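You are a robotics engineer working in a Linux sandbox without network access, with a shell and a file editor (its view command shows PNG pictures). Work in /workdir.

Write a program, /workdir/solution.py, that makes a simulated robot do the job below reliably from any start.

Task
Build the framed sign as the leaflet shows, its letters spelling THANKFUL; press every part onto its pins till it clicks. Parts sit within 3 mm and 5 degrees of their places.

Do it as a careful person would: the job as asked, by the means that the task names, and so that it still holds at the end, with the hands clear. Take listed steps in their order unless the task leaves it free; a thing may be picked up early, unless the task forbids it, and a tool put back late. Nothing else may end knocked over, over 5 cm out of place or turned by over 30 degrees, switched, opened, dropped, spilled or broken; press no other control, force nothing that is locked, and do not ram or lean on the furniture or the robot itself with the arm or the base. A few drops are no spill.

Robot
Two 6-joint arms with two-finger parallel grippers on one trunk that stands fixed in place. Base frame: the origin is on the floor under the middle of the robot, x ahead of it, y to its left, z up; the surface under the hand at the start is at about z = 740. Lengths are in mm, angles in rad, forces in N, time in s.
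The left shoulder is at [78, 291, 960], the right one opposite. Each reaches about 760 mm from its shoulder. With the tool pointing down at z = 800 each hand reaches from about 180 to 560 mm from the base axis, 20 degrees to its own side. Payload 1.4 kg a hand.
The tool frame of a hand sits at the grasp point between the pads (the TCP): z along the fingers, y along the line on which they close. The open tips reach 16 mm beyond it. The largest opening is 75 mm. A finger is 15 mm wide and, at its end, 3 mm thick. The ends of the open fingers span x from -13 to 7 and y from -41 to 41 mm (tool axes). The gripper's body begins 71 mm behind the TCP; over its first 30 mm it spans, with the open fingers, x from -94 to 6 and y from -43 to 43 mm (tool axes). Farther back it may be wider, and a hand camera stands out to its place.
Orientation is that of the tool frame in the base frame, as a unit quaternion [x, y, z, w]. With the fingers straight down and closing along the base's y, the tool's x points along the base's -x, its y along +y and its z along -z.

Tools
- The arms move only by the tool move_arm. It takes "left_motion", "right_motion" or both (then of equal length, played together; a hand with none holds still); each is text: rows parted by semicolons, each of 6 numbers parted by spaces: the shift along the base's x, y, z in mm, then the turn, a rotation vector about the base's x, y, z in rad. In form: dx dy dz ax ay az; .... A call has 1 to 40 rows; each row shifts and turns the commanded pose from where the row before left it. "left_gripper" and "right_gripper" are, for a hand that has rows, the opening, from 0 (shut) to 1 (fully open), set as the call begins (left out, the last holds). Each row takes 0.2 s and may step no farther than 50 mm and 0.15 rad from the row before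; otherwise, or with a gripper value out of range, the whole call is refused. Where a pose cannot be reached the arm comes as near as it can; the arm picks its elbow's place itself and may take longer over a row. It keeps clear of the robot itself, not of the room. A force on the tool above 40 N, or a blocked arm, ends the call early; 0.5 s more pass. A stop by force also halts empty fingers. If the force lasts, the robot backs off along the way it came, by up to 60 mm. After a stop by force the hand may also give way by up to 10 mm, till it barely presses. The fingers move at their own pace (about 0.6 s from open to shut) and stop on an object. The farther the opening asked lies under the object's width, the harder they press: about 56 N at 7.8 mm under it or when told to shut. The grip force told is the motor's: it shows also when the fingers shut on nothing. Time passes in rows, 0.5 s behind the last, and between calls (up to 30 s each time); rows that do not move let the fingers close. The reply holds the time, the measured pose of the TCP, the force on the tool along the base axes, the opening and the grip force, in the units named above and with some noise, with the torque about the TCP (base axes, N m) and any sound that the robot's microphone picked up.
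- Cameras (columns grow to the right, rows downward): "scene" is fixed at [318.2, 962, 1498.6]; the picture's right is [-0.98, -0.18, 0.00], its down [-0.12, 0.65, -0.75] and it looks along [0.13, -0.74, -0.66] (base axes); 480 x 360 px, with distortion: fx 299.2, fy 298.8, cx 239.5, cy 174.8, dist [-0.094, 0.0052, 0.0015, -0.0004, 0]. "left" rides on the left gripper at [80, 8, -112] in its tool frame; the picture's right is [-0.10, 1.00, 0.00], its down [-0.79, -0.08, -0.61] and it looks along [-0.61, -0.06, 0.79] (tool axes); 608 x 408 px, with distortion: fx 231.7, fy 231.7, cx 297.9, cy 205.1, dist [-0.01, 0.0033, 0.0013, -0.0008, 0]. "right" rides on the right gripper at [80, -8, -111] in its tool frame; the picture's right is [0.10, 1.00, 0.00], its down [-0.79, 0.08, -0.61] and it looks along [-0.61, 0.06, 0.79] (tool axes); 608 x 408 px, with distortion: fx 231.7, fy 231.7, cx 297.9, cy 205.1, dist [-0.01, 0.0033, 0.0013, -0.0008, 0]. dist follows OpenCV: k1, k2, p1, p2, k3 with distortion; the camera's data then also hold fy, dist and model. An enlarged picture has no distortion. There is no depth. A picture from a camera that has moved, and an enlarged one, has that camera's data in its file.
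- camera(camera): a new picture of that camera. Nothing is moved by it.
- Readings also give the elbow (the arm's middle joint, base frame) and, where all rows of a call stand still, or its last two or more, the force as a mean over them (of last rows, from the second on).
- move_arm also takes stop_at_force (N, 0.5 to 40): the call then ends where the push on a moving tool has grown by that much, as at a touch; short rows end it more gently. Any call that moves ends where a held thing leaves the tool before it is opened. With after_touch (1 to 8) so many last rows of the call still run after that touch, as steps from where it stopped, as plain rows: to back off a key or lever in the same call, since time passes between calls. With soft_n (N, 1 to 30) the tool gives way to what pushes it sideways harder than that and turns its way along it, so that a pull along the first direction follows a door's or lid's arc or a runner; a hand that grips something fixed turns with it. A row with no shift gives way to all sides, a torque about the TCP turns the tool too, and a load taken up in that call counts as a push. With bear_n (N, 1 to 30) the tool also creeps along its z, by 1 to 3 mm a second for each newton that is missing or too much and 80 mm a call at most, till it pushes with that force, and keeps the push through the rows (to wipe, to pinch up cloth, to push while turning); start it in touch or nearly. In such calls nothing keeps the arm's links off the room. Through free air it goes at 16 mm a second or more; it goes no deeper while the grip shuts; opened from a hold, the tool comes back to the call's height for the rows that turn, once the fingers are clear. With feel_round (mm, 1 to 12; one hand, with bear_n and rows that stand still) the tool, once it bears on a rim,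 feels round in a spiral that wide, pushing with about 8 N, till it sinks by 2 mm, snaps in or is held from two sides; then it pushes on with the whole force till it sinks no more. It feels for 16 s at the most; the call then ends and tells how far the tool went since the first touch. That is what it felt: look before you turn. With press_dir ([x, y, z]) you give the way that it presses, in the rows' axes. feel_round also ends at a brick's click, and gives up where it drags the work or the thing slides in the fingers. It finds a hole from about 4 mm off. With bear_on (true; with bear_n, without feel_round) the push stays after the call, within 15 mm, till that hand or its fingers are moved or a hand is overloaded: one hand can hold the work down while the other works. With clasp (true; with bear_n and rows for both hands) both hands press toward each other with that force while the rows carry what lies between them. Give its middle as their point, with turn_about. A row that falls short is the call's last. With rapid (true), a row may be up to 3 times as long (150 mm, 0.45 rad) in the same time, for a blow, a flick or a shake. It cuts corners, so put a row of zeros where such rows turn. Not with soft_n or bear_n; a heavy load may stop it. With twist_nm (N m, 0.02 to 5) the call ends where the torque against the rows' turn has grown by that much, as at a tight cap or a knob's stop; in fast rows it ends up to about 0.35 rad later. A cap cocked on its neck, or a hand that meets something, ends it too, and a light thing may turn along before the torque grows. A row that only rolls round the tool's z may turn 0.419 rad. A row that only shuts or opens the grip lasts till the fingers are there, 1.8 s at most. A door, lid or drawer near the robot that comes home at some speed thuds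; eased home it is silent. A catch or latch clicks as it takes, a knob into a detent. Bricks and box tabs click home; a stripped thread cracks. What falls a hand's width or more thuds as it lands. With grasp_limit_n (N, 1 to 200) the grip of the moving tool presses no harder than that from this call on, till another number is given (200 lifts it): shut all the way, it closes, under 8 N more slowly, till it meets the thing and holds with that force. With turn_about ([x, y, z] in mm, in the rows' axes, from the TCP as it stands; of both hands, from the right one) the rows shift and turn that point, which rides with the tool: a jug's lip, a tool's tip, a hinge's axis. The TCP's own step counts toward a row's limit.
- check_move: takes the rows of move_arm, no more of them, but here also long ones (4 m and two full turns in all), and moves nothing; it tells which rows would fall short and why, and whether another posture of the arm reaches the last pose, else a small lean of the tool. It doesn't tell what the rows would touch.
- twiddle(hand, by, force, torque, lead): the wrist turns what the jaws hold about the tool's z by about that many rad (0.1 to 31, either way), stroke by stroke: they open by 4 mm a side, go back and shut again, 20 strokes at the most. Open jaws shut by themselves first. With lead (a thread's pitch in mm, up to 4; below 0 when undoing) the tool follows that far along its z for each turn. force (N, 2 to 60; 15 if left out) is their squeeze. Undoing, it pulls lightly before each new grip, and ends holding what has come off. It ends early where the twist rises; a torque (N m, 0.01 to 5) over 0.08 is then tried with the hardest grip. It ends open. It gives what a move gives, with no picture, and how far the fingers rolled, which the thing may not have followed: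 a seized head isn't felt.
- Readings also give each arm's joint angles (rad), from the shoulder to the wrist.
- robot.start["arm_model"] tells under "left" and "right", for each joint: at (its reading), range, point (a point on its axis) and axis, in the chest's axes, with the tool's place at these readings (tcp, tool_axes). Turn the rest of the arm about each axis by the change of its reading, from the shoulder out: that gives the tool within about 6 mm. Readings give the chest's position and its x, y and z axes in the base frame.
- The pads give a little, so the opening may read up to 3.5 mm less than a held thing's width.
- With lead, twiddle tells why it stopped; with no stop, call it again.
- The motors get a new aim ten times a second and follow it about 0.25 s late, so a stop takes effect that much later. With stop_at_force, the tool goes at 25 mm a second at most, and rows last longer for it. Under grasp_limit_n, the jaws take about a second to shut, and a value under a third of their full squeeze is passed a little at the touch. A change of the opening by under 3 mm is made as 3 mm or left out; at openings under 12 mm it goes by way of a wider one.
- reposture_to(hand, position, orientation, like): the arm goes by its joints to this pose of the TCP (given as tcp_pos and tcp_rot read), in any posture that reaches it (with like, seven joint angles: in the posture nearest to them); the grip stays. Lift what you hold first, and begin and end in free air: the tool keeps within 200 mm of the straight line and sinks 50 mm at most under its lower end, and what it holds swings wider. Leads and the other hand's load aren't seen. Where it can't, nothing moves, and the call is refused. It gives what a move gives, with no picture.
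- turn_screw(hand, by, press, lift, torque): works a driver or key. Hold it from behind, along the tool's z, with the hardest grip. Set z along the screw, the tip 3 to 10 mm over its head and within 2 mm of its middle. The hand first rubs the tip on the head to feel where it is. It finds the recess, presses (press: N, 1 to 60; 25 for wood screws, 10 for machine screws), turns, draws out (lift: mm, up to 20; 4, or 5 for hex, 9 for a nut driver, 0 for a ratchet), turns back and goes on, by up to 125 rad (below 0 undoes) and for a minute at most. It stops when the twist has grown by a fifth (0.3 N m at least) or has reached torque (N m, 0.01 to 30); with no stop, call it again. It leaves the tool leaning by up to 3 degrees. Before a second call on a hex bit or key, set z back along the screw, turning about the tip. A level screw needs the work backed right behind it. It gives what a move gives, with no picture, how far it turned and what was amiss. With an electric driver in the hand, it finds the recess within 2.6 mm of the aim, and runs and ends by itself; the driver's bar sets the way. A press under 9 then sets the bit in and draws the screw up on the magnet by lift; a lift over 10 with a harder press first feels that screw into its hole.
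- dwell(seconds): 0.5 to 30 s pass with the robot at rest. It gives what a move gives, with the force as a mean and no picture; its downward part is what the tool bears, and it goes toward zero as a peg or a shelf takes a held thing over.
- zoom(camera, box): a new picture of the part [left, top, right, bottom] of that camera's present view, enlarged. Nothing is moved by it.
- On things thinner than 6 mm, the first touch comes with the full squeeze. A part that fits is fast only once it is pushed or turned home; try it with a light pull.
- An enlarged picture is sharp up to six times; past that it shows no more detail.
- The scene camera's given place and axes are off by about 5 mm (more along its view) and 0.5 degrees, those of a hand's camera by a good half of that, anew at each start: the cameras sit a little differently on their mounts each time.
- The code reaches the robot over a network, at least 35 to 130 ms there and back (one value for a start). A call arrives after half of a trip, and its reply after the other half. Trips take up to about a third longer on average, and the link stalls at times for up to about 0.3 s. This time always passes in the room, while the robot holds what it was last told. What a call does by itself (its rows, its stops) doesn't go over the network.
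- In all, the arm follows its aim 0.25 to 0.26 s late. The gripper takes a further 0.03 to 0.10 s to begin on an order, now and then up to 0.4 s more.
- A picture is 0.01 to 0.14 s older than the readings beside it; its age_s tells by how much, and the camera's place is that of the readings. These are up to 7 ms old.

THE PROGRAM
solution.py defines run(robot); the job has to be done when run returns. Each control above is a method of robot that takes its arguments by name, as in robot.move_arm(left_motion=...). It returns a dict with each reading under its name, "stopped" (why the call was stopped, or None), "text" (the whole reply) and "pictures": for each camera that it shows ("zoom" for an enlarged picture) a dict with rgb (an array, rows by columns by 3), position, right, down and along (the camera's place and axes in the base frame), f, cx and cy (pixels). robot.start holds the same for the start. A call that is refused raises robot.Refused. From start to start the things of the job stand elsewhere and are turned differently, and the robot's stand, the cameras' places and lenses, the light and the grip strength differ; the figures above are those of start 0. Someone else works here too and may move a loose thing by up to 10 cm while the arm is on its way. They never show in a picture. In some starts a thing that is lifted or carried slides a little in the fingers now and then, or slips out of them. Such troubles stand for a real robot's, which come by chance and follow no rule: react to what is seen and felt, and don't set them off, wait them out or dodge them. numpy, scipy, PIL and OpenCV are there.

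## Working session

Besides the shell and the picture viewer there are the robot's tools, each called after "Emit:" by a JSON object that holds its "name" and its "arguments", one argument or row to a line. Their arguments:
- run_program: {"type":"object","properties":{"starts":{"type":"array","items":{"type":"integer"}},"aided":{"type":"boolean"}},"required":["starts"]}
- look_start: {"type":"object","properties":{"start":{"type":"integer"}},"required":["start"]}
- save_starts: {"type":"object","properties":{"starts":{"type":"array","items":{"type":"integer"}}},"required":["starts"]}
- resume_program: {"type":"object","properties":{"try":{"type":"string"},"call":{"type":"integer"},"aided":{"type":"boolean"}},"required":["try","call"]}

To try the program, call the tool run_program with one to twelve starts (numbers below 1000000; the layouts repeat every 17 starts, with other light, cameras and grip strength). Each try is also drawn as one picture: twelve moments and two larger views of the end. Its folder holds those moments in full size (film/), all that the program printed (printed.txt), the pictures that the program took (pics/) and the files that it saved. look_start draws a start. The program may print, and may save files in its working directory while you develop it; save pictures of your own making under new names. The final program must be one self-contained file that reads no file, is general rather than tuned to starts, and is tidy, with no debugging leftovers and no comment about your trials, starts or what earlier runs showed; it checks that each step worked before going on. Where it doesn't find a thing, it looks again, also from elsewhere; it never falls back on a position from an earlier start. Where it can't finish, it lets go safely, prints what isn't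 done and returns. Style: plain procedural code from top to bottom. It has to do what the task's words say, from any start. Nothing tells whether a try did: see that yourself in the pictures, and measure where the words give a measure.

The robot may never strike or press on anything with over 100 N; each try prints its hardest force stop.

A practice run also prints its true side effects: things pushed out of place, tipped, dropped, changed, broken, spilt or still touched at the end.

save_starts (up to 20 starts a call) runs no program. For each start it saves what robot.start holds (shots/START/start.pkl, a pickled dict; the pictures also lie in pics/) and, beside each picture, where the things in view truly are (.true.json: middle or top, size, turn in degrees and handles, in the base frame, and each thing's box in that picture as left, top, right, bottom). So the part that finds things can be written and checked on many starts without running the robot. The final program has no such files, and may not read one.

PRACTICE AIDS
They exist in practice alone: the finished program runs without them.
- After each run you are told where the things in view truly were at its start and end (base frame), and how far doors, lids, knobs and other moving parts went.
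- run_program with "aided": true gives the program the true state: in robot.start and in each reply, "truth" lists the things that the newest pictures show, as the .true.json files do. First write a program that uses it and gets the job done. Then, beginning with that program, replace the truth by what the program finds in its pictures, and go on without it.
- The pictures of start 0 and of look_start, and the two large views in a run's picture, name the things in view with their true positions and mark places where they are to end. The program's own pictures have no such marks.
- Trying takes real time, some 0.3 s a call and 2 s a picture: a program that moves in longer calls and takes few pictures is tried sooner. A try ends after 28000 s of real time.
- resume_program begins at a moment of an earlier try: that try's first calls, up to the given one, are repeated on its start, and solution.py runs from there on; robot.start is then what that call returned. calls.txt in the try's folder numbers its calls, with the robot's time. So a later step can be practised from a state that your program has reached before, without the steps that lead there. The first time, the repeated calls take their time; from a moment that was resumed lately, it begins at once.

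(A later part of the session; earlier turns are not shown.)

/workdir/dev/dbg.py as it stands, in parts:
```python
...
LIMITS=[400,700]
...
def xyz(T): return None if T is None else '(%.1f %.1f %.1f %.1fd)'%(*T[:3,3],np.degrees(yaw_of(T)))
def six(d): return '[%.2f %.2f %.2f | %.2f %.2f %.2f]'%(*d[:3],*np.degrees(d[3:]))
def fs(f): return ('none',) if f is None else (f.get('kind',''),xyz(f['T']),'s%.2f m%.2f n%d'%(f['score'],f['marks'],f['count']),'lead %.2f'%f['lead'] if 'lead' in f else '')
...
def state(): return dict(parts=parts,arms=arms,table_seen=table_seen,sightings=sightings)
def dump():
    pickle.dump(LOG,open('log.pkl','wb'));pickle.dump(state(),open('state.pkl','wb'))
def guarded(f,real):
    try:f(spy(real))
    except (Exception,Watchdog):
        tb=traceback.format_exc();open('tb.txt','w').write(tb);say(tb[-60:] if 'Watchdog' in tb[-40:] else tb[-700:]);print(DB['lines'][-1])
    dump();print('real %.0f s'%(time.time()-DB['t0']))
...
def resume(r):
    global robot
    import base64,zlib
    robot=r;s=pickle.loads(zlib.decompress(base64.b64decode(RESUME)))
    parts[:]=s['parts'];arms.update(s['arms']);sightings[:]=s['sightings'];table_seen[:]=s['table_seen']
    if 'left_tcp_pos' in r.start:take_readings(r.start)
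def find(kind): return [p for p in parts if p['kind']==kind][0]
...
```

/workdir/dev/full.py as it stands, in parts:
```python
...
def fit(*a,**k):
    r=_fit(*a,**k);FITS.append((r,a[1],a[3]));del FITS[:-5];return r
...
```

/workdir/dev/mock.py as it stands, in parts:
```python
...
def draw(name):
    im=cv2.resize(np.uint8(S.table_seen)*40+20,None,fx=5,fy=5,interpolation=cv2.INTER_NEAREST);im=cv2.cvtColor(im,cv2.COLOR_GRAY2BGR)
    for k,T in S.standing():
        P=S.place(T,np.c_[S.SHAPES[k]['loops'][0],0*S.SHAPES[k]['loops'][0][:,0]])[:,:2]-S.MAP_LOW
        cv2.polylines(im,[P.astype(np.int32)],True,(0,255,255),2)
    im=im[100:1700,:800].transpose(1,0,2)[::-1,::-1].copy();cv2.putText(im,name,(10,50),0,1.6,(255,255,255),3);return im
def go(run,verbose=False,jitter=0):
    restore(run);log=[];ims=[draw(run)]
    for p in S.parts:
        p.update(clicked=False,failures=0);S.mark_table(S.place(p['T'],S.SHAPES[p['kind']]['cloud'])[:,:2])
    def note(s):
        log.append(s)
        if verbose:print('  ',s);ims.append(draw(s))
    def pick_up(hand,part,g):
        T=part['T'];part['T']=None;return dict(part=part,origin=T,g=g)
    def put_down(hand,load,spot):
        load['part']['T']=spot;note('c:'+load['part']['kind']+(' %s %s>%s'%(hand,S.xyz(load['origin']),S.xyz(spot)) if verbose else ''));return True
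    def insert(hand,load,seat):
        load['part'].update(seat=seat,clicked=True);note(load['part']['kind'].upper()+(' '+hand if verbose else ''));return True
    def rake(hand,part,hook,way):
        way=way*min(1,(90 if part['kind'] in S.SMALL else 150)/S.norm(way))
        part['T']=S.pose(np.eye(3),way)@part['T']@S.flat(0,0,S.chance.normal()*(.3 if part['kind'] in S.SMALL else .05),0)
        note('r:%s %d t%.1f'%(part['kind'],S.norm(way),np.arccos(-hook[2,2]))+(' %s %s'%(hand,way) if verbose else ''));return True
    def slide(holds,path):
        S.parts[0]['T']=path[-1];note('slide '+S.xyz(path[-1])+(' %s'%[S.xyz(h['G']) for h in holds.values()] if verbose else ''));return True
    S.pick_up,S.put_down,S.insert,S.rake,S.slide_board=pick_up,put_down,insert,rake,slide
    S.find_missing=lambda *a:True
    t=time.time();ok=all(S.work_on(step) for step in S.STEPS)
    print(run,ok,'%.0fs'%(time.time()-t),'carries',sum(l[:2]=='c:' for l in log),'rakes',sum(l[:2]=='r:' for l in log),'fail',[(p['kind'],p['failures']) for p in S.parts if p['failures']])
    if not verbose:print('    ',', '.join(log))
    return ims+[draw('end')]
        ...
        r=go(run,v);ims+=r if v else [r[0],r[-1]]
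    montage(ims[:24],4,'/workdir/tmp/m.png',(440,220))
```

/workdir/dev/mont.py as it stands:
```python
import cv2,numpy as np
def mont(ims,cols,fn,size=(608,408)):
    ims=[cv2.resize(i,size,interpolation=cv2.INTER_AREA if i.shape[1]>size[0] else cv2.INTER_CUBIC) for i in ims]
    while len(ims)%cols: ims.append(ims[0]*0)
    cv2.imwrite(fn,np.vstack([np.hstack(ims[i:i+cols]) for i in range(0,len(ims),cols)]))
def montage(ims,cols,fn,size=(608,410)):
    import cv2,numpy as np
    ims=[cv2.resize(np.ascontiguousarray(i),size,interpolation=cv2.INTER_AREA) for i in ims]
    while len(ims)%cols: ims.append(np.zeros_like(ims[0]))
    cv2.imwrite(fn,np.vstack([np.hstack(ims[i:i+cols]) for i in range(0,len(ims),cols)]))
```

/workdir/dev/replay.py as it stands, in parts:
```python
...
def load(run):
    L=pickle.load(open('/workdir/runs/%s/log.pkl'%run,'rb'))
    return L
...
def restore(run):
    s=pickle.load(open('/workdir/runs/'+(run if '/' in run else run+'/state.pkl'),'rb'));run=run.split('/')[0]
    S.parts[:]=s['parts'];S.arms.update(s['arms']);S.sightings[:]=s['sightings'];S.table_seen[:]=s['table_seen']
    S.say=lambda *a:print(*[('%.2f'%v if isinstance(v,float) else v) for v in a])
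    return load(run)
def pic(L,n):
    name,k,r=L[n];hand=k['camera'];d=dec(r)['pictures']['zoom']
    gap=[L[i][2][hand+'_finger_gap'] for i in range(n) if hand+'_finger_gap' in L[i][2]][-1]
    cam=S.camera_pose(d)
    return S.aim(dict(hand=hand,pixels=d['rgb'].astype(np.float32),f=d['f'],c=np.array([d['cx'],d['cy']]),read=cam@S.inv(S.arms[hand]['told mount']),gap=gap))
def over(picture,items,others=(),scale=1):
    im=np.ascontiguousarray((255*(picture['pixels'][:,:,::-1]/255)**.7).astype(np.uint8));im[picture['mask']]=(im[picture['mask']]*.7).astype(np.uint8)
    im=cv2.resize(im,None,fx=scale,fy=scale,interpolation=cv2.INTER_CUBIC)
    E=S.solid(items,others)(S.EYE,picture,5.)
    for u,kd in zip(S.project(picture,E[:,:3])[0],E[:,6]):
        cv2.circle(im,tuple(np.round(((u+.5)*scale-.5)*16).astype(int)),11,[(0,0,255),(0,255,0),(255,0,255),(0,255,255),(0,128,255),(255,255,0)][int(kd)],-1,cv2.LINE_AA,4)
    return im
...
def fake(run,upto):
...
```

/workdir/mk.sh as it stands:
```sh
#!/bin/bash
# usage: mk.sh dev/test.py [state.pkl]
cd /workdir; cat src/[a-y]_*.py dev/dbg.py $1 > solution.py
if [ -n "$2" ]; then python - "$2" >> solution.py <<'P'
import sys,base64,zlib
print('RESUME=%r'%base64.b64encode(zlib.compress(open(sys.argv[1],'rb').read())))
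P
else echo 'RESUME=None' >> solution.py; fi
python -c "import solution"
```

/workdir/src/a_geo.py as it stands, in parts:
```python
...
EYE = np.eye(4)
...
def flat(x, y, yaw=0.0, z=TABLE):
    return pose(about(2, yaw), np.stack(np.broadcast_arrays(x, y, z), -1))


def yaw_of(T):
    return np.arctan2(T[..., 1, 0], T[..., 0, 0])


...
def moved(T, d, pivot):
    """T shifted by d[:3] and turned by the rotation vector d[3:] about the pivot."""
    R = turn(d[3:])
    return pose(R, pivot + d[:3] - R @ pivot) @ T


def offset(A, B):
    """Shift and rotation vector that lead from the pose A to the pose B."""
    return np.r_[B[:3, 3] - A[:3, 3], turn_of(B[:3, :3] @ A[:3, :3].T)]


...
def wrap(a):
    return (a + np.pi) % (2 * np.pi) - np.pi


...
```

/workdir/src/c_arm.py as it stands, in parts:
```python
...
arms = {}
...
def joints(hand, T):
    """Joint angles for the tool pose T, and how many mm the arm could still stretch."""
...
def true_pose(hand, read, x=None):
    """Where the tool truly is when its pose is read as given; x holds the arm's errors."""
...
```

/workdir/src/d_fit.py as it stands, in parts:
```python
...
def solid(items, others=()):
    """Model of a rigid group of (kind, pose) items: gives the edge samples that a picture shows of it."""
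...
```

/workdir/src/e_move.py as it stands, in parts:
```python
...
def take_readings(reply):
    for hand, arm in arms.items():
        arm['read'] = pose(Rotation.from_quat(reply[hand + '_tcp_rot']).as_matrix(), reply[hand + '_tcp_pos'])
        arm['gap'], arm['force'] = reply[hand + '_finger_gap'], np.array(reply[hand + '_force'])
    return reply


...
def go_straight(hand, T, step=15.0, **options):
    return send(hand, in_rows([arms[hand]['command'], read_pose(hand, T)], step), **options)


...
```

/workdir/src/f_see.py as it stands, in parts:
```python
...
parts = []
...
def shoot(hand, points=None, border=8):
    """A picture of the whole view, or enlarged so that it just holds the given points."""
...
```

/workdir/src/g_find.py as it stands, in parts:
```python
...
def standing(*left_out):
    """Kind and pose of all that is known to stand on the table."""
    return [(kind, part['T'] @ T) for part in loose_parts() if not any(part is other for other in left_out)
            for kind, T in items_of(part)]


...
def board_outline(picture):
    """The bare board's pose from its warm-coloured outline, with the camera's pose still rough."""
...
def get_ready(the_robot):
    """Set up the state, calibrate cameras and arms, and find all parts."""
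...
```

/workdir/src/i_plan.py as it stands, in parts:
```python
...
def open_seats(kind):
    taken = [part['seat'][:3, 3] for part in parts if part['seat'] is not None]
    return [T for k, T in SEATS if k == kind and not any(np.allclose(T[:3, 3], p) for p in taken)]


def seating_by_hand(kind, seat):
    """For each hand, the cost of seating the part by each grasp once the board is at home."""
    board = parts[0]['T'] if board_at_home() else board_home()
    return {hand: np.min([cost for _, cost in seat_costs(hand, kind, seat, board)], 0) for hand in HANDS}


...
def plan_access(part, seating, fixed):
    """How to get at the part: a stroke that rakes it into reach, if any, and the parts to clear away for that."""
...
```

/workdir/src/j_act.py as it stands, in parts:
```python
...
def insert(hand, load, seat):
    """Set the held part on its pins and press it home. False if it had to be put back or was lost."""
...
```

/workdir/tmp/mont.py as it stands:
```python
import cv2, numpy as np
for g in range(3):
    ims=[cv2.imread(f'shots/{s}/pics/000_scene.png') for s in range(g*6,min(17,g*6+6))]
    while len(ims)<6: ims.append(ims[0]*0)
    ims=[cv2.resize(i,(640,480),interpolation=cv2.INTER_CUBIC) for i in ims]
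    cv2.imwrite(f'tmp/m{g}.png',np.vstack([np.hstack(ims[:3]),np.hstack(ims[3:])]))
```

```bash
cd /workdir; sed -n '/== PICK.*top plank/,$p' runs/021_start5/trace.txt | grep -v best_fit | cut -c1-200 | head -60
```

```text
191 t210 == PICK left top plank (532.5 425.3 740.0 -92.0d) (-2.4 0.0 20.1 180.0d) tilt 0.20
194 t218 take_stock left [] []
196 t218 measure top plank True  (532.6 425.0 738.7 -92.0d) s1.00 m1.00 n427  mk 40 [0.08 -0.25 -1.26 | 0.04 0.11 -0.03] [0.04 0.28 0.14 0.07 0.25 0.02]
199 t219 measure top plank True  (533.6 424.7 738.2 -92.1d) s1.00 m1.00 n550  mk 40 [1.00 -0.31 -0.50 | 0.07 -0.02 -0.07] [0.03 0.24 0.12 0.06 0.13 0.02]
202 t223 grab top plank True gap 53.4 of 54.4 [1.48 -0.47 -0.54 | -0.11 -0.22 -0.05]
203 t225 pick_up ok
204 t227    >> stopped in row 7 (left hand): the held thing left the tool; the commanded pose is now the measured one
205 t228 insert TOP PLANK!
211 t230 take_stock left ['top plank'] [[550, 317, 19830, 0], [824, 41, 85861, 1]]
215 t236 take_stock left [] [[670, 718, 15163, 1]]
215 t236 == PICK left top plank (547.8 345.3 740.0 -89.7d) (-2.4 0.0 20.1 180.0d) tilt 0.20
217 t241 take_stock left [] []
219 t241 measure top plank True  (549.7 344.7 738.4 -89.7d) s1.00 m1.00 n426  mk 40 [1.94 -0.58 -1.58 | 0.01 -0.05 -0.02] [0.04 0.24 0.15 0.07 0.26 0.02]
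222 t243 measure top plank True  (550.6 343.0 738.4 -89.9d) s1.00 m1.00 n566  mk 40 [0.85 -1.65 -0.01 | 0.13 0.02 -0.25] [0.03 0.27 0.11 0.06 0.13 0.02]
225 t246 grab top plank True gap 53.4 of 54.4 [0.70 0.52 -0.52 | 0.24 -0.16 -0.13]
226 t248 pick_up ok
229 t252 measure_load True  (389.8 -31.4 799.4 -89.6d) s1.00 m1.00 n301  mk 58 [-0.50 -1.96 0.81 | -0.48 0.11 0.08] [0.21 0.45 0.2  0.16 0.73 0.05] gap 53.4
229 t252 measure_board True  (338.4 -32.8 740.1 -89.2d) s0.98 m0.81 n204  mk 26 [2.69 -1.93 0.12 | -0.22 -0.18 0.41] [0.27 1.01 0.64 0.15 0.31 0.12] rel [-0.40 -3.74 49.09 | -0.37 0.23 -0.46]
232 t254 measure_load True  (394.6 -31.8 773.2 -89.0d) s1.00 m1.00 n300  mk 57 [0.47 -0.09 0.01 | 0.08 0.11 -0.06] [0.2  0.4  0.19 0.15 0.7  0.05] gap 53.4
232 t254 measure_board True  (338.1 -32.3 738.8 -89.3d) s0.97 m0.84 n224  mk 53 [-0.26 0.49 -1.31 | 0.12 -0.05 -0.11] [0.15 0.64 0.33 0.11 0.14 0.09] rel [0.29 1.26 24.21 | -0.04 -0.54 0.23]
236 t259 line_up [-0.02 0.30 0.41 | 0.21 -0.07 0.12]
238 t262 push 4 [-1.41 0.09 7.87 | -0.10 0.37 0.18] [ 0.9 -2.5  7.7]
242 t264 measure_load True  (394.2 -31.7 769.2 -89.1d) s1.00 m1.00 n294  mk 55 [-0.25 -0.06 -0.55 | -0.32 -0.05 0.02] [0.2  0.4  0.19 0.16 0.7  0.05] gap 53.4
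242 t264 measure_board True  (337.8 -32.3 739.8 -89.4d) s0.95 m0.68 n221  mk 48 [-0.29 0.01 0.96 | -0.05 0.08 -0.13] [0.16 0.76 0.32 0.11 0.14 0.09] rel [0.07 1.08 19.27 | 0.01 -0.40 0.27]
243 t265 line_up [-0.18 0.06 0.91 | 0.01 -0.12 0.26]
245 t268 push 4 [-0.79 -0.20 6.42 | 0.04 0.10 0.17] [-1.8  2.5  4.6]
249 t270 measure_load True  (393.5 -30.4 771.1 -89.5d) s1.00 m0.98 n296  mk 56 [0.29 -0.09 0.45 | 0.09 0.03 -0.01] [0.2  0.4  0.19 0.15 0.7  0.04] gap 53.4
249 t270 measure_board True  (337.7 -32.5 739.8 -89.5d) s0.95 m0.63 n219  mk 45 [-0.17 -0.22 0.07 | 0.01 -0.01 -0.08] [0.16 0.77 0.32 0.1  0.14 0.09] rel [-1.49 0.61 21.15 | 0.09 0.08 0.01]
254 t276 line_up [0.30 -0.33 0.79 | -0.15 -0.02 0.17]
256 t279 push 4 [0.69 -0.46 0.17 | -0.23 -0.23 0.16] [-1.5  2.7  3.4]
257 t281 push 9 [0.48 -1.03 -1.24 | -0.23 -0.23 0.16] [ 2.7 -2.2 11.6]
258 t282 push 13 [-0.46 -1.48 -1.86 | -0.39 -0.08 0.14] [ 1.  -1.9 15.6]
259 t284    >> heard: snap
259 t284 push 17 [-0.63 -3.12 -3.74 | -0.46 0.02 0.05] [-0.2 -0.9 20.5]
262 t287 insert TOP PLANK
262 t287 == RAKE left bottom plank (635.9 443.4 740.0 -87.0d) tilt 0.55 (-2.3 32.1 17.2 -174.5d) [-82.09 -12.28   0.  ]
264 t293 take_stock left [] []
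266 t293 measure bottom plank True  (637.1 443.0 737.6 -87.0d) s0.99 m1.00 n268  mk 12 [1.20 -0.41 -2.41 | 0.11 -0.17 0.00] [0.11 0.15 0.35 0.22 0.51 0.05]
274 t302 measure bottom plank True  (553.0 428.9 738.0 -86.3d) s1.00 m1.00 n283  mk 21 [-1.97 -0.08 -2.03 | 0.15 -0.12 0.69] [0.07 0.14 0.25 0.21 0.44 0.04]
274 t302 rake r:bottom plank (553.0 428.9 738.0 -86.3d)
274 t302 == PICK left bottom plank (553.0 428.9 740.0 -86.3d) (-2.4 0.0 20.1 180.0d) tilt 0.20
276 t304 take_stock left [] []
278 t304 measure bottom plank True  (551.8 430.4 739.2 -86.2d) s1.00 m0.98 n433  mk 52 [-1.19 1.51 -0.76 | 0.06 -0.00 0.10] [0.04 0.25 0.15 0.07 0.26 0.02]
281 t306 measure bottom plank True  (552.0 430.4 738.5 -86.3d) s0.98 m0.92 n559  mk 52 [0.25 -0.04 -0.71 | 0.12 0.05 -0.15] [0.04 0.19 0.14 0.06 0.13 0.02]
284 t310 grab bottom plank True gap 53.4 of 54.4 [0.08 -0.43 -0.28 | -0.14 -0.15 0.06]
285 t312 pick_up ok
288 t317 measure_load True  (281.7 -32.6 798.5 -89.8d) s1.00 m1.00 n304  mk 58 [-0.53 -0.61 0.80 | -0.07 -0.54 -0.16] [0.19 0.23 0.18 0.14 0.64 0.04] gap 53.4
288 t317 measure_board True  (337.6 -34.2 740.6 -89.5d) s0.97 m0.93 n548  mk 104 [-0.03 -1.71 0.63 | -0.10 -0.04 -0.03] [0.1  0.26 0.19 0.09 0.13 0.06] rel [-2.00 -0.60 47.90 | 0.29 0.47 -0.26]
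291 t319 measure_load True  (283.9 -34.6 774.1 -89.3d) s1.00 m1.00 n306  mk 58 [0.30 -0.07 -0.30 | 0.13 -0.20 0.13] [0.18 0.23 0.18 0.14 0.63 0.04] gap 53.4
291 t319 measure_board True  (337.9 -33.8 738.7 -89.4d) s0.99 m0.91 n528  mk 92 [0.23 0.35 -1.93 | 0.07 0.13 0.12] [0.09 0.24 0.14 0.08 0.09 0.06] rel [0.21 1.25 25.32 | 0.66 -0.21 0.10]
293 t321 line_up [0.11 0.36 0.38 | -0.12 -0.09 0.14]
295 t324 push 4 [-0.29 0.07 1.61 | 0.26 -0.28 -0.00] [-1.8  0.6  3.4]
296 t326 push 9 [-0.72 -0.39 0.58 | 0.09 -0.45 -0.00] [ 0.7 -2.6 12.4]
297 t327 push 13 [-1.51 -0.96 -0.03 | 0.10 -0.46 -0.08] [ 0.  -2.6 14.1]
298 t329 push 17 [-2.28 -1.95 -0.96 | 0.02 -0.54 -0.09] [-1.9 -0.3 17.8]
299 t330 push 21 [-4.76 -3.65 -3.06 | -0.22 -0.29 -0.03] [-0.4 -0.8 21.8]
300 t331    >> heard: snap
300 t331 push 25 [-5.28 -4.10 -5.11 | -0.40 -0.47 0.05] [-0.4 -2.2 27. ]
303 t336 insert BOTTOM PLANK
303 t336 == RAKE right word plank (687.0 -58.0 740.0 -95.4d) tilt 0.75 (7.5 -10.6 33.4 -168.9d) [-187.05  -18.87    0.  ]
```

```bash
cd /workdir; cat > dev/tr.sh <<'E'
#!/bin/bash
# usage: tr.sh run from to
awk -v a=$2 -v b=$3 '$1>=a && $1<=b' /workdir/runs/$1/trace.txt | grep -v -e best_fit -e 'pick_up ok' -e 'take_stock [a-z]* \[\] \[\]' | sed -E 's/ t[0-9]+ / /; s/measure_/m_/; s/True +//; s/ +/ /g' | awk -v full=$4 '{ if(full=="") sub(/\] \[[0-9. ]+\]/,"]"); print}' | cut -c1-170
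E
chmod +x dev/tr.sh; dev/tr.sh 021_start5 304 401 | grep -v "push [19]"
```

```text
308 measure word plank (690.4 -60.3 738.1 -95.5d) s1.00 m1.00 n324 mk 60 [3.38 -2.26 -1.87 | 0.09 -0.02 -0.12]
316 measure word plank (540.9 -73.4 740.3 -95.1d) s1.00 m1.00 n328 mk 60 [-0.65 1.07 0.31 | 0.15 -0.17 0.39]
316 rake r:word plank (540.9 -73.4 740.3 -95.1d)
316 == PICK right word plank (540.9 -73.4 740.0 -95.1d) (3.8 -0.0 28.8 -0.0d) tilt 0.40
320 measure word plank (538.7 -74.5 739.3 -95.3d) s1.00 m1.00 n751 mk 238 [-2.23 -1.08 -0.65 | 0.04 0.04 -0.15]
323 measure word plank (538.8 -74.9 739.3 -95.3d) s1.00 m0.98 n857 mk 243 [0.12 -0.35 -0.02 | 0.01 0.03 -0.05]
328 grab word plank gap 53.4 of 54.3 [-0.02 -0.30 -0.01 | 0.07 0.24 -0.10]
332 m_load (334.3 -31.5 799.1 -89.4d) s0.96 m0.94 n764 mk 306 [0.01 0.79 0.46 | 0.09 -0.31 0.14] gap 53.4
332 m_board (336.9 -28.7 741.9 -89.6d) s0.99 m0.92 n540 mk 72 [-1.01 5.15 1.89 | 0.08 -0.03 -0.23] rel [2.67 -2.55 47.17 | -0.37 0.02 0.21]
335 m_load (337.5 -29.3 776.1 -89.6d) s0.98 m0.96 n763 mk 306 [0.22 0.02 -0.34 | -0.08 -0.06 -0.01] gap 53.4
335 m_board (335.7 -28.8 741.0 -89.4d) s0.98 m0.99 n588 mk 83 [-1.13 -0.06 -0.85 | -0.05 -0.05 0.16] rel [0.52 1.83 25.07 | 0.41 -0.00 -0.20]
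340 line_up [-0.05 -0.45 0.32 | 0.31 -0.11 0.02]
342 push 4 [-1.33 -1.73 7.29 | -0.42 1.14 -0.13] [ 1.5 -0.6 10.3]
346 m_load (335.7 -30.1 773.6 -89.6d) s0.98 m0.96 n773 mk 300 [-0.40 -0.57 0.94 | -1.12 1.24 0.15] gap 53.4
346 m_board (337.0 -29.7 741.5 -89.5d) s0.97 m1.00 n577 mk 84 [1.28 -0.91 0.45 | -0.03 -0.09 -0.10] rel [0.44 -1.19 22.08 | -1.37 -1.19 -0.10]
350 line_up [-0.18 -0.24 -0.05 | 0.06 -0.04 0.02]
352 push 4 [-0.56 -1.90 0.29 | 0.13 0.30 0.09]
356 push 21 [3.31 -7.10 -3.98 | -0.12 -0.44 -0.03] [ 6.2 -1. 23.6]
357 push 25 [4.56 -8.35 -6.28 | -0.03 -0.35 0.04] [ 4.4 -1.2 25.9]
364 line_up [-0.74 0.99 -0.51 | 0.02 0.19 -0.30]
366 push 4 [34.25 -2.01 8.42 | -0.14 0.33 -0.69] [ 0.6 -0.3 7.3]
369 >> heard: snap
370 press_with_fingertips True
370 insert WORD PLANK
370 == PICK left long rail (455.5 363.6 740.0 90.9d) (27.6 0.0 30.1 180.0d) tilt 0.20
375 measure long rail (456.7 366.8 739.5 90.9d) s0.93 m0.88 n347 mk 16 [1.20 3.16 -0.51 | -0.19 0.02 0.00]
378 measure long rail (456.9 367.7 739.0 91.0d) s0.91 m0.75 n438 mk 16 [0.19 0.88 -0.45 | 0.01 0.01 0.11]
381 grab long rail gap 21.1 of 21.8 [1.09 0.13 0.01 | -0.05 0.11 -0.18]
385 m_load (240.2 -29.7 797.1 -89.4d) s0.97 m1.00 n173 mk 16 [-0.66 -0.30 -2.31 | -0.72 -0.08 -0.02] gap 21.1
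385 m_board (335.8 -34.6 740.8 -89.7d) s0.97 m0.91 n816 mk 353 [-1.25 -4.95 0.83 | 0.01 0.17 -0.16] rel [-5.46 -1.71 45.96 | 0.52 -0.68 0.32]
388 m_load (239.0 -35.4 778.1 -90.0d) s1.00 m1.00 n178 mk 17 [0.49 0.23 1.56 | 0.65 0.05 -0.17] gap 21.1
388 m_board (335.1 -34.9 740.0 -89.8d) s0.97 m0.92 n780 mk 326 [-0.69 -0.25 -0.80 | 0.06 0.04 -0.04] rel [0.06 -2.24 27.72 | 0.11 0.72 -0.26]
393 line_up [0.43 -0.41 0.72 | -0.01 0.02 -0.16]
395 push 4 [-1.36 -0.22 8.87 | -0.02 -0.02 -0.33] [-0.1 -1.2 9.1]
399 m_load (239.0 -36.1 774.6 -89.8d) s1.00 m1.00 n175 mk 16 [-0.07 -0.21 0.75 | -0.08 0.04 -0.02] gap 21.1
399 m_board (335.6 -35.4 741.0 -89.7d) s0.97 m0.93 n832 mk 315 [0.49 -0.56 0.92 | -0.08 -0.07 0.05] rel [0.19 -2.64 23.40 | -0.11 -0.01 -0.07]
401 ^^^^^^^^^^^^^^^^
```

```bash
cd /workdir; dev/tr.sh 021_start7 110 165 | head -40; grep -n -B12 -A3 "PLANK!" runs/021_start7/trace.txt | cut -c1-150; grep -B6 -A3 -i "stopped" runs/021_start8/trace.txt | cut -c1-220
```

```text
112 take_stock right ['A', 'right sprig'] [[364, -795, 59645, 1]]
116 == PICK right short rail (318.9 -329.3 740.0 96.1d) (1.0 -0.0 29.2 -0.0d) tilt 0.00
120 measure short rail False (321.3 -324.7 743.5 96.2d) s0.85 m0.10 n438 mk 32 [2.35 4.60 3.47 | 0.31 -0.95 0.03]
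120 grab short rail False gap 36.0 of 21.8 
120 pick_up nopick:short rail
124 == PICK right short rail (318.6 -329.9 740.0 96.3d) (-29.0 -0.0 29.2 -0.0d) tilt 0.00
128 measure short rail False (321.4 -326.7 744.0 95.8d) s0.89 m0.12 n380 mk 16 [2.75 3.20 3.97 | 0.31 -1.21 -0.43]
128 grab short rail False gap 36.0 of 21.8 
128 pick_up nopick:short rail
132 == PICK right short rail (318.4 -329.9 740.0 96.3d) (-29.0 -0.0 29.2 -0.0d) tilt 0.00
136 measure short rail False (321.3 -326.1 744.6 95.9d) s0.88 m0.12 n380 mk 16 [2.81 3.79 4.60 | 0.32 -1.32 -0.38]
136 grab short rail False gap 36.0 of 21.8 
136 pick_up nopick:short rail
140 == PICK right short rail (318.4 -329.5 740.0 96.3d) (-1.0 0.0 29.2 180.0d) tilt 0.00
144 measure short rail (321.9 -330.4 739.1 96.1d) s0.95 m0.66 n293 mk 32 [3.49 -0.91 -0.85 | -0.43 0.08 -0.20]
147 measure short rail (322.0 -331.7 738.6 95.9d) s0.96 m0.66 n341 mk 32 [0.06 -1.28 -0.55 | 0.14 0.03 -0.16]
150 grab short rail gap 21.0 of 21.8 [0.01 -1.19 0.70 | -0.06 -0.10 -0.16]
154 m_load (319.4 -352.0 773.9 -64.5d) s1.00 m1.00 n176 mk 48 [-0.38 -0.96 -2.33 | -0.58 -0.04 0.04] gap 21.0
159 put_down c:short rail (320.7 -352.4 740.0 -64.9d) (319.6 -351.7 740.0 -65.1d)
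159 == PICK left left sprig (397.2 166.6 740.0 40.0d) (2.0 -1.8 19.2 180.0d) tilt 0.00
163 measure left sprig (398.3 163.2 740.3 39.7d) s0.99 m1.00 n292 mk 32 [1.10 -3.44 0.28 | -0.09 0.07 -0.30]
165 measure left sprig (398.3 162.9 740.4 39.6d) s0.99 m1.00 n346 mk 32 [0.06 -0.27 0.12 | -0.01 0.02 -0.10]
121-235 t275 == RAKE left bottom plank (664.0 319.4 740.0 -90.3d) tilt 0.55 (6.9 31.9 17.2 171.3d) [-111.62   17.62    0.  ]
122-237 t280 take_stock left [] []
123-239 t280 measure bottom plank True  (663.8 318.9 737.7 -90.3d) s1.00 m1.00 n166  mk 12 [-0.20 -0.45 -2.32 | 0.11 -0.01 -0.03] [0.06 0.15 0.21 0.19
124-247 t290 measure bottom plank True  (551.6 336.5 739.4 -90.3d) s1.00 m1.00 n183  mk 12 [-3.30 0.61 -0.60 | -0.02 -0.13 -0.01] [0.08 0.15 0.19 0.19
125-247 t290 rake r:bottom plank (551.6 336.5 739.4 -90.3d)
126-247 t290 == PICK left bottom plank (551.6 336.5 740.0 -90.3d) (-2.4 0.0 20.1 180.0d) tilt 0.20
127-249 t293 take_stock left [] []
128-251 t293 measure bottom plank True  (551.9 336.9 740.1 -90.3d) s1.00 m1.00 n450  mk 52 [0.34 0.36 0.09 | 0.19 0.05 -0.02] [0.04 0.21 0.14 0.06 0.2
129-254 t295 measure bottom plank True  (551.9 336.9 739.8 -90.3d) s1.00 m0.97 n700  mk 92 [-0.04 0.02 -0.30 | -0.06 0.02 0.05] [0.03 0.2  0.11 0.05 0
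130-257 t298 grab bottom plank True gap 53.6 of 54.4 [1.08 -0.35 -0.43 | -0.08 -0.07 0.24]
131-258 t300 pick_up ok
132-259 t303    >> stopped in row 7 (left hand): the held thing left the tool; the commanded pose is now the measured one
133:260 t304 insert BOTTOM PLANK!
134-268 t306 best_fit short rail (563.6 222.1 739.4 93.1d) s0.43 m0.00 n368 lead 0.43
135-270 t306 best_fit bottom plank (763.8 67.5 740.8 -84.3d) s0.41 m0.22 n414 lead 0.01
136-270 t306 take_stock left ['bottom plank'] [[288, 181, 948, 0], [377, 163, 1624, 0], [257, 404, 5127, 0], [323, 245, 6748, 0], [372, 415, 16607, 0]
65 t55 calibrate_mount right True [5.39 -0.13 -6.66 | 0.27 0.01 -0.21]
69 t57 best_fit board (509.7 49.5 759.7 -93.5d) s0.91 m0.73 n875 lead 0.45
73 t60 best_fit board (505.4 18.2 739.7 -92.9d) s0.95 m0.78 n742 lead 0.42
77 t64 best_fit board (501.4 19.9 741.2 -93.0d) s0.85 m0.66 n1004 lead 0.37
81 t70 best_fit board (496.2 10.7 731.9 -92.7d) s0.73 m0.60 n495 lead 0.45
85 t78 best_fit board (484.6 8.7 720.2 -92.8d) s0.66 m0.58 n426 lead 0.31
86 t83    >> stops so far: 1, the hardest at 40 N | stopped in row 25 (right hand): the force on the tool passed its limit at 40 N (the readings are from after the stop); the commanded pose is now the measured one
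89 t83 best_fit board (516.7 26.2 745.4 -93.0d) s0.96 m0.81 n579 lead 0.27
90 t87    >> stops so far: 1, the hardest at 40 N
92 t87 best_fit heart (349.5 351.7 740.0 -58.6d) s0.31 m0.20 n84 lead 0.02
```

```bash
cd /workdir; ls runs/021_start8/film; python - <<'E'
import sys;sys.path.insert(0,'dev')
from replay import *
L=load('021_start8')
for n in (74,78,82,86):print(n,L[n][2]['right_joint angles'],L[n][2]['right_tcp_pos'],L[n][2]['right_elbow'],L[n][2]['right_force'],L[n][2]['right_torque'],L[n][2]['left_tcp_pos'],L[n][2]['left_elbow'],L[n][2]['t'])
E
```

```text
00_0s.png
01_24s.png
02_40s.png
03_70s.png
04_88s.png
05_110s.png
06_141s.png
07_185s.png
08_220s.png
09_273s.png
10_323s.png
11_416s.png
74 [0.78, 0.681, 0.0, 0.991, 1.155, 1.714, 0.75] [397.3, 42.3, 959.7] [192.0, -169.0, 1164.9] [-2.9, -2.2, -1.7] [0.02, -0.02, -0.01] [205.2, 495.3, 950.1] [75.8, 320.1, 1224.0] 63.9
78 [0.833, 1.11, 0.0, 0.726, 1.213, 1.656, -1.564] [459.7, 52.8, 836.0] [232.8, -110.0, 1077.1] [2.5, 4.4, 0.2] [-0.02, 0.06, 0.0] [205.2, 495.3, 950.1] [75.8, 320.1, 1224.0] 70.0
82 [0.422, 1.115, 0.0, 0.74, 1.211, 1.368, 1.621] [510.3, -13.6, 837.4] [294.0, -193.9, 1076.0] [4.0, 1.8, 0.2] [-0.03, 0.01, 0.02] [205.2, 495.3, 950.1] [75.8, 320.1, 1224.0] 77.6
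86 [0.627, 1.197, 0.0, 0.463, 1.246, 1.456, -0.668] [500.5, 9.2, 850.6] [274.9, -143.9, 1056.0] [-5.4, -4.9, -1.7] [-0.01, 0.0, 0.03] [205.1, 495.3, 950.1] [75.8, 320.1, 1224.0] 83.3
```

View /workdir/runs/021_start8/film.png

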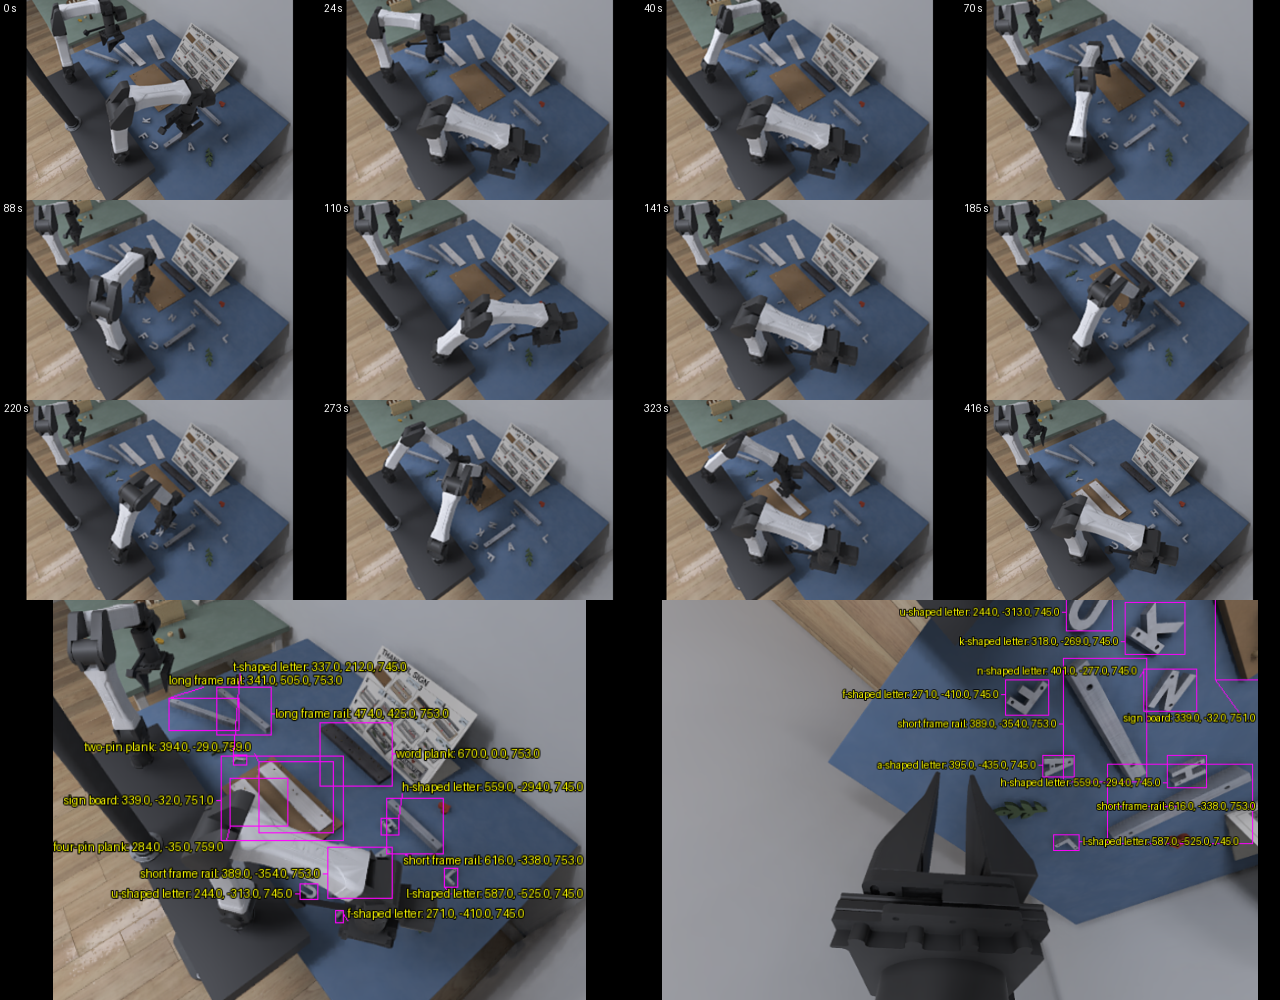

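```bash
cd /workdir; cat > tmp/r1.py <<'E'
import sys;sys.path.insert(0,'dev')
from replay import *
L,R=fake('021_start8',78)
S.say=lambda *a:0
try:S.get_ready(R)
except Stop:pass
pickle.dump(S.state(),open('tmp/s.pkl','wb'))
E
python tmp/r1.py; rm -f ck*.pkl trace.txt; cat > tmp/t.py <<'E'
LIMITS[:]=[90,400]
def main(r):
    resume(r);h='right';B=parts[0]['T']
    def m(tag):
        p=shoot(h);rough=board_outline(p)
        if rough is None:return print(tag,'none')
        if abs(wrap(yaw_of(rough)-yaw_of(B)))>1.5:rough=rough@flat(0,0,np.pi,0)
        f=fit(solid([('board',EYE)]),rough,[4,4,4,.015,.015,.015],[p])
        print(tag,'s%.2f'%f['score'],six(offset(B,f['T'])),joints(h,p['read'])[0].round(2))
    T0=true_pose(h,arms[h]['command'])
    m('0');m('1');take_readings(r.dwell(seconds=1));m('+1s');take_readings(r.dwell(seconds=3));m('+4s')
    u=np.array([-np.sin(.83),np.cos(.83),0])
    for t in (.1,.2,.1,0,-.1,0):
        T=moved(T0,np.r_[-12,-12,0,-u*t],T0[:3,3]);go_straight(h,T);m('tilt %.1f'%t);take_readings(r.dwell(seconds=1));m('   +1s')
    for a in (.5,1,1.5):
        T=moved(T0,np.r_[-30,-30,0,0,0,-a],T0[:3,3]);go_straight(h,T);m('roll %.1f'%a)
def run(r):guarded(main,r)
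E
./mk.sh tmp/t.py tmp/s.pkl
```

```text
(no output)
```

Emit:
{"name": "resume_program", "arguments": {
  "try": "021_start8",
  "call": 78
}}

```text
start 8: the program ran to its end; ended at 102 s after 36 calls; force stops 2, the hardest at 40 N; side effects: none; picture: runs/022_start8/film.png
truly, at the start (base frame, mm): sign board middle [504.0, 19.0, 751.0], turned -92.0 degrees; two-pin plank middle [546.0, 392.0, 749.0], turned -91.0 degrees; four-pin plank middle [743.0, 353.0, 749.0], turned 72.0 degrees; word plank middle [670.0, 0.0, 753.0], turned -90.0 degrees; long frame rail middle [341.0, 505.0, 753.0], turned 117.0 degrees; long frame rail middle [474.0, 425.0, 753.0], turned -84.0 degrees; short frame rail middle [389.0, -354.0, 753.0], turned -91.0 degrees; short frame rail middle [616.0, -338.0, 753.0], turned 0.0 degrees; t-shaped letter middle [348.0, -33.0, 745.0], turned -106.0 degrees; h-shaped letter middle [559.0, -294.0, 745.0], turned 174.0 degrees; a-shaped letter middle [395.0, -435.0, 745.0], turned -28.0 degrees; n-shaped letter middle [430.0, -239.0, 745.0], turned 113.0 degrees; k-shaped letter middle [300.0, -159.0, 745.0], turned 49.0 degrees; f-shaped letter middle [227.0, -235.0, 745.0], turned -92.0 degrees; u-shaped letter middle [244.0, -313.0, 745.0], turned 22.0 degrees; l-shaped letter middle [587.0, -525.0, 745.0], turned -91.0 degrees
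truly, at the end (base frame, mm): sign board middle [504.0, 19.0, 751.0], turned -92.0 degrees; two-pin plank middle [546.0, 392.0, 749.0], turned -91.0 degrees; four-pin plank middle [743.0, 353.0, 749.0], turned 72.0 degrees; word plank middle [670.0, 0.0, 753.0], turned -90.0 degrees; long frame rail middle [341.0, 505.0, 753.0], turned 117.0 degrees; long frame rail middle [474.0, 425.0, 753.0], turned -84.0 degrees; short frame rail middle [389.0, -354.0, 753.0], turned -91.0 degrees; short frame rail middle [616.0, -338.0, 753.0], turned 0.0 degrees; t-shaped letter middle [348.0, -33.0, 745.0], turned -106.0 degrees; h-shaped letter middle [559.0, -294.0, 745.0], turned 174.0 degrees; a-shaped letter middle [395.0, -435.0, 745.0], turned -28.0 degrees; n-shaped letter middle [430.0, -239.0, 745.0], turned 113.0 degrees; k-shaped letter middle [300.0, -159.0, 745.0], turned 49.0 degrees; f-shaped letter middle [227.0, -235.0, 745.0], turned -92.0 degrees; u-shaped letter middle [244.0, -313.0, 745.0], turned 22.0 degrees; l-shaped letter middle [587.0, -525.0, 745.0], turned -91.0 degrees
0 s0.90 [-9.88 -9.57 -12.95 | -2.61 1.95 0.18] [ 0.83  1.11  0.72  1.21 -0.09 -1.56]
1 s0.89 [-8.06 -7.66 -10.48 | -2.23 1.70 0.17] [ 0.83  1.11  0.72  1.21 -0.09 -1.56]
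+1s s0.85 [2.03 2.99 1.82 | -0.25 -0.20 0.18] [ 0.83  1.11  0.73  1.21 -0.09 -1.56]
+4s s0.87 [2.10 2.87 1.82 | -0.24 -0.20 0.18] [ 0.83  1.11  0.72  1.21 -0.09 -1.56]
tilt 0.1 s0.90 [1.87 1.00 1.31 | -0.12 -0.24 0.03] [ 0.83  0.89  1.15  0.91 -0.09 -1.57]
   +1s s0.90 [1.79 0.88 1.09 | -0.18 -0.20 0.02] [ 0.83  0.89  1.15  0.91 -0.09 -1.57]
tilt 0.2 s0.92 [1.74 0.72 0.60 | -0.25 -0.26 -0.05] [ 0.83  0.79  1.34  0.71 -0.09 -1.56]
   +1s s0.92 [1.87 0.51 0.50 | -0.27 -0.24 -0.07] [ 0.83  0.79  1.34  0.71 -0.09 -1.56]
tilt 0.1 s0.89 [0.64 0.66 0.01 | -0.31 -0.14 0.08] [ 0.83  0.88  1.17  0.89 -0.09 -1.57]
   +1s s0.88 [0.70 0.63 0.08 | -0.28 -0.14 0.08] [ 0.83  0.88  1.17  0.89 -0.09 -1.57]
tilt 0.0 s0.89 [0.85 1.10 0.61 | -0.29 -0.08 0.13] [ 0.83  0.99  0.95  1.09 -0.09 -1.57]
   +1s s0.88 [0.85 1.11 0.63 | -0.30 -0.09 0.13] [ 0.83  0.99  0.95  1.09 -0.09 -1.57]
tilt -0.1 s0.90 [3.04 3.39 3.06 | -0.19 -0.16 0.14] [ 0.83  1.15  0.65  1.34 -0.09 -1.57]
   +1s s0.89 [2.05 2.25 1.67 | -0.36 0.05 0.12] [ 0.83  1.15  0.64  1.34 -0.09 -1.57]
tilt 0.0 s0.87 [1.24 1.49 1.41 | -0.26 -0.10 0.10] [ 0.83  1.01  0.93  1.11 -0.09 -1.57]
   +1s s0.87 [1.58 1.75 1.87 | -0.15 -0.19 0.09] [ 0.83  1.01  0.93  1.11 -0.09 -1.57]
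roll 0.5 s0.91 [2.23 0.46 1.88 | -0.09 -0.17 -0.20] [ 0.82  1.07  0.81  1.23 -0.08 -1.09]
roll 1.0 s0.61 [11.35 46.43 1.16 | -0.77 -2.95 -0.25] [ 0.79  1.4   0.36  1.33 -0.04 -0.69]
roll 1.5 s0.61 [8.18 59.14 -2.38 | 0.17 -13.66 -0.52] [ 0.79  1.35  0.47  1.25 -0.07 -0.69]
real 60 s
```

```bash
cd /workdir; (cat dev/full.py; echo "LIMITS[:]=[400,1200]") > tmp/t.py; ./mk.sh tmp/t.py; cat > tmp/r4.py <<'E'
import sys;sys.path.insert(0,'dev')
from replay import *
import mock
from mont import montage
ims=[]
for run in ('021_start9','021_start8','021_start14'):
    restore(run);p=S.find('word plank');print(run,p['failures'],S.xyz(p['T']));p['failures']=0
    seating=S.seating_by_hand('word plank',S.open_seats('word plank')[0])
    print({h:c.min() for h,c in seating.items()})
    for i in range(2):
        plan=S.plan_access(p,seating,[]);print(plan['cost'],plan['way'],[q['kind'] for q,b in zip(S.parts,plan['blocked']) if b])
    ims.append(mock.draw(run))
montage(ims,2,'tmp/m.png',(700,350))
E
python tmp/r4.py
```

```text
021_start9 37 (700.0 -74.7 740.0 -89.0d)
{'left': np.float64(0.5863863229234297), 'right': np.float64(0.5267108970986604)}
inf None []
inf None []
021_start8 37 (666.9 0.9 740.0 -90.6d)
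{'left': np.float64(0.5686922896482183), 'right': np.float64(0.5223747271239394)}
inf None []
inf None []
021_start14 37 (685.8 7.5 740.0 -90.6d)
{'left': np.float64(0.576900657763844), 'right': np.float64(0.5188818485858891)}
inf None []
inf None []
```

View /workdir/tmp/m.png

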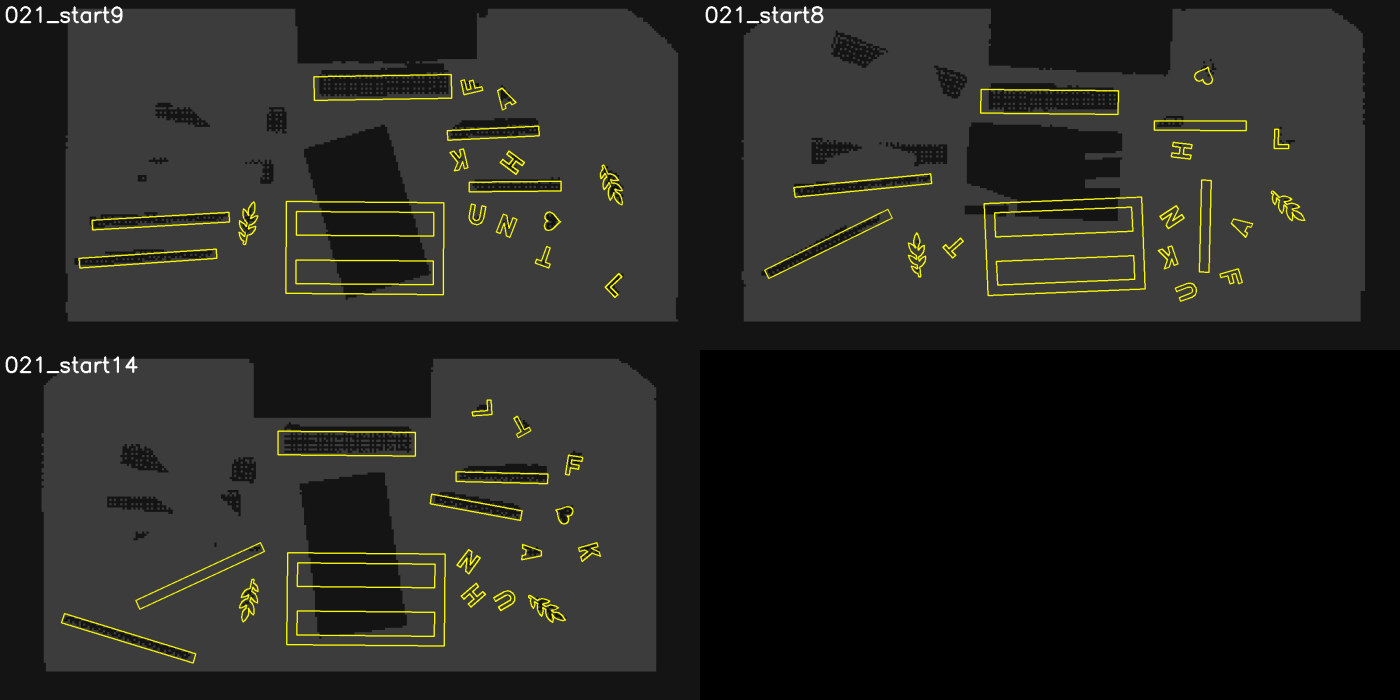

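```bash
cd /workdir; cat > tmp/r5.py <<'E'
import sys;sys.path.insert(0,'dev')
from replay import *
from mont import montage
L=restore('021_start7/ck0116.pkl');p=[q for q in S.parts if q['kind']=='short rail' and q['T'][0,3]<400][0]
ims=[]
for ns in ((119,120),(127,128)):
    P=[pic(L,n) for n in ns]
    for s in (5,12.5):
        f=S.fit(S.solid([('short rail',S.EYE)],S.standing(p)),p['T'],[s,s,s/2,.002*s,.002*s,s/105],P);print(S.fs(f))
    g=S.fit(S.solid([('short rail',S.EYE)],S.standing(p)),S.flat(322,-331,np.radians(96),739),[1,1,.5,.002,.002,.005],P);print('true',S.fs(g))
    ims+=[over(q,[('short rail',f['T'])]) for q in P]
montage(ims,2,'tmp/m.png',(700,470))
E
python tmp/r5.py
```

```text
('', '(321.3 -325.3 743.2 96.2d)', 's0.86 m0.19 n435', '')
('', '(321.3 -325.2 743.3 96.2d)', 's0.86 m0.15 n437', '')
true ('', '(322.3 -330.3 738.3 96.1d)', 's0.86 m0.84 n430', '')
('', '(321.4 -326.7 743.9 95.8d)', 's0.89 m0.12 n380', '')
('', '(321.4 -326.7 744.0 95.8d)', 's0.89 m0.12 n380', '')
true ('', '(322.3 -331.8 738.5 95.8d)', 's0.92 m1.00 n378', '')
```

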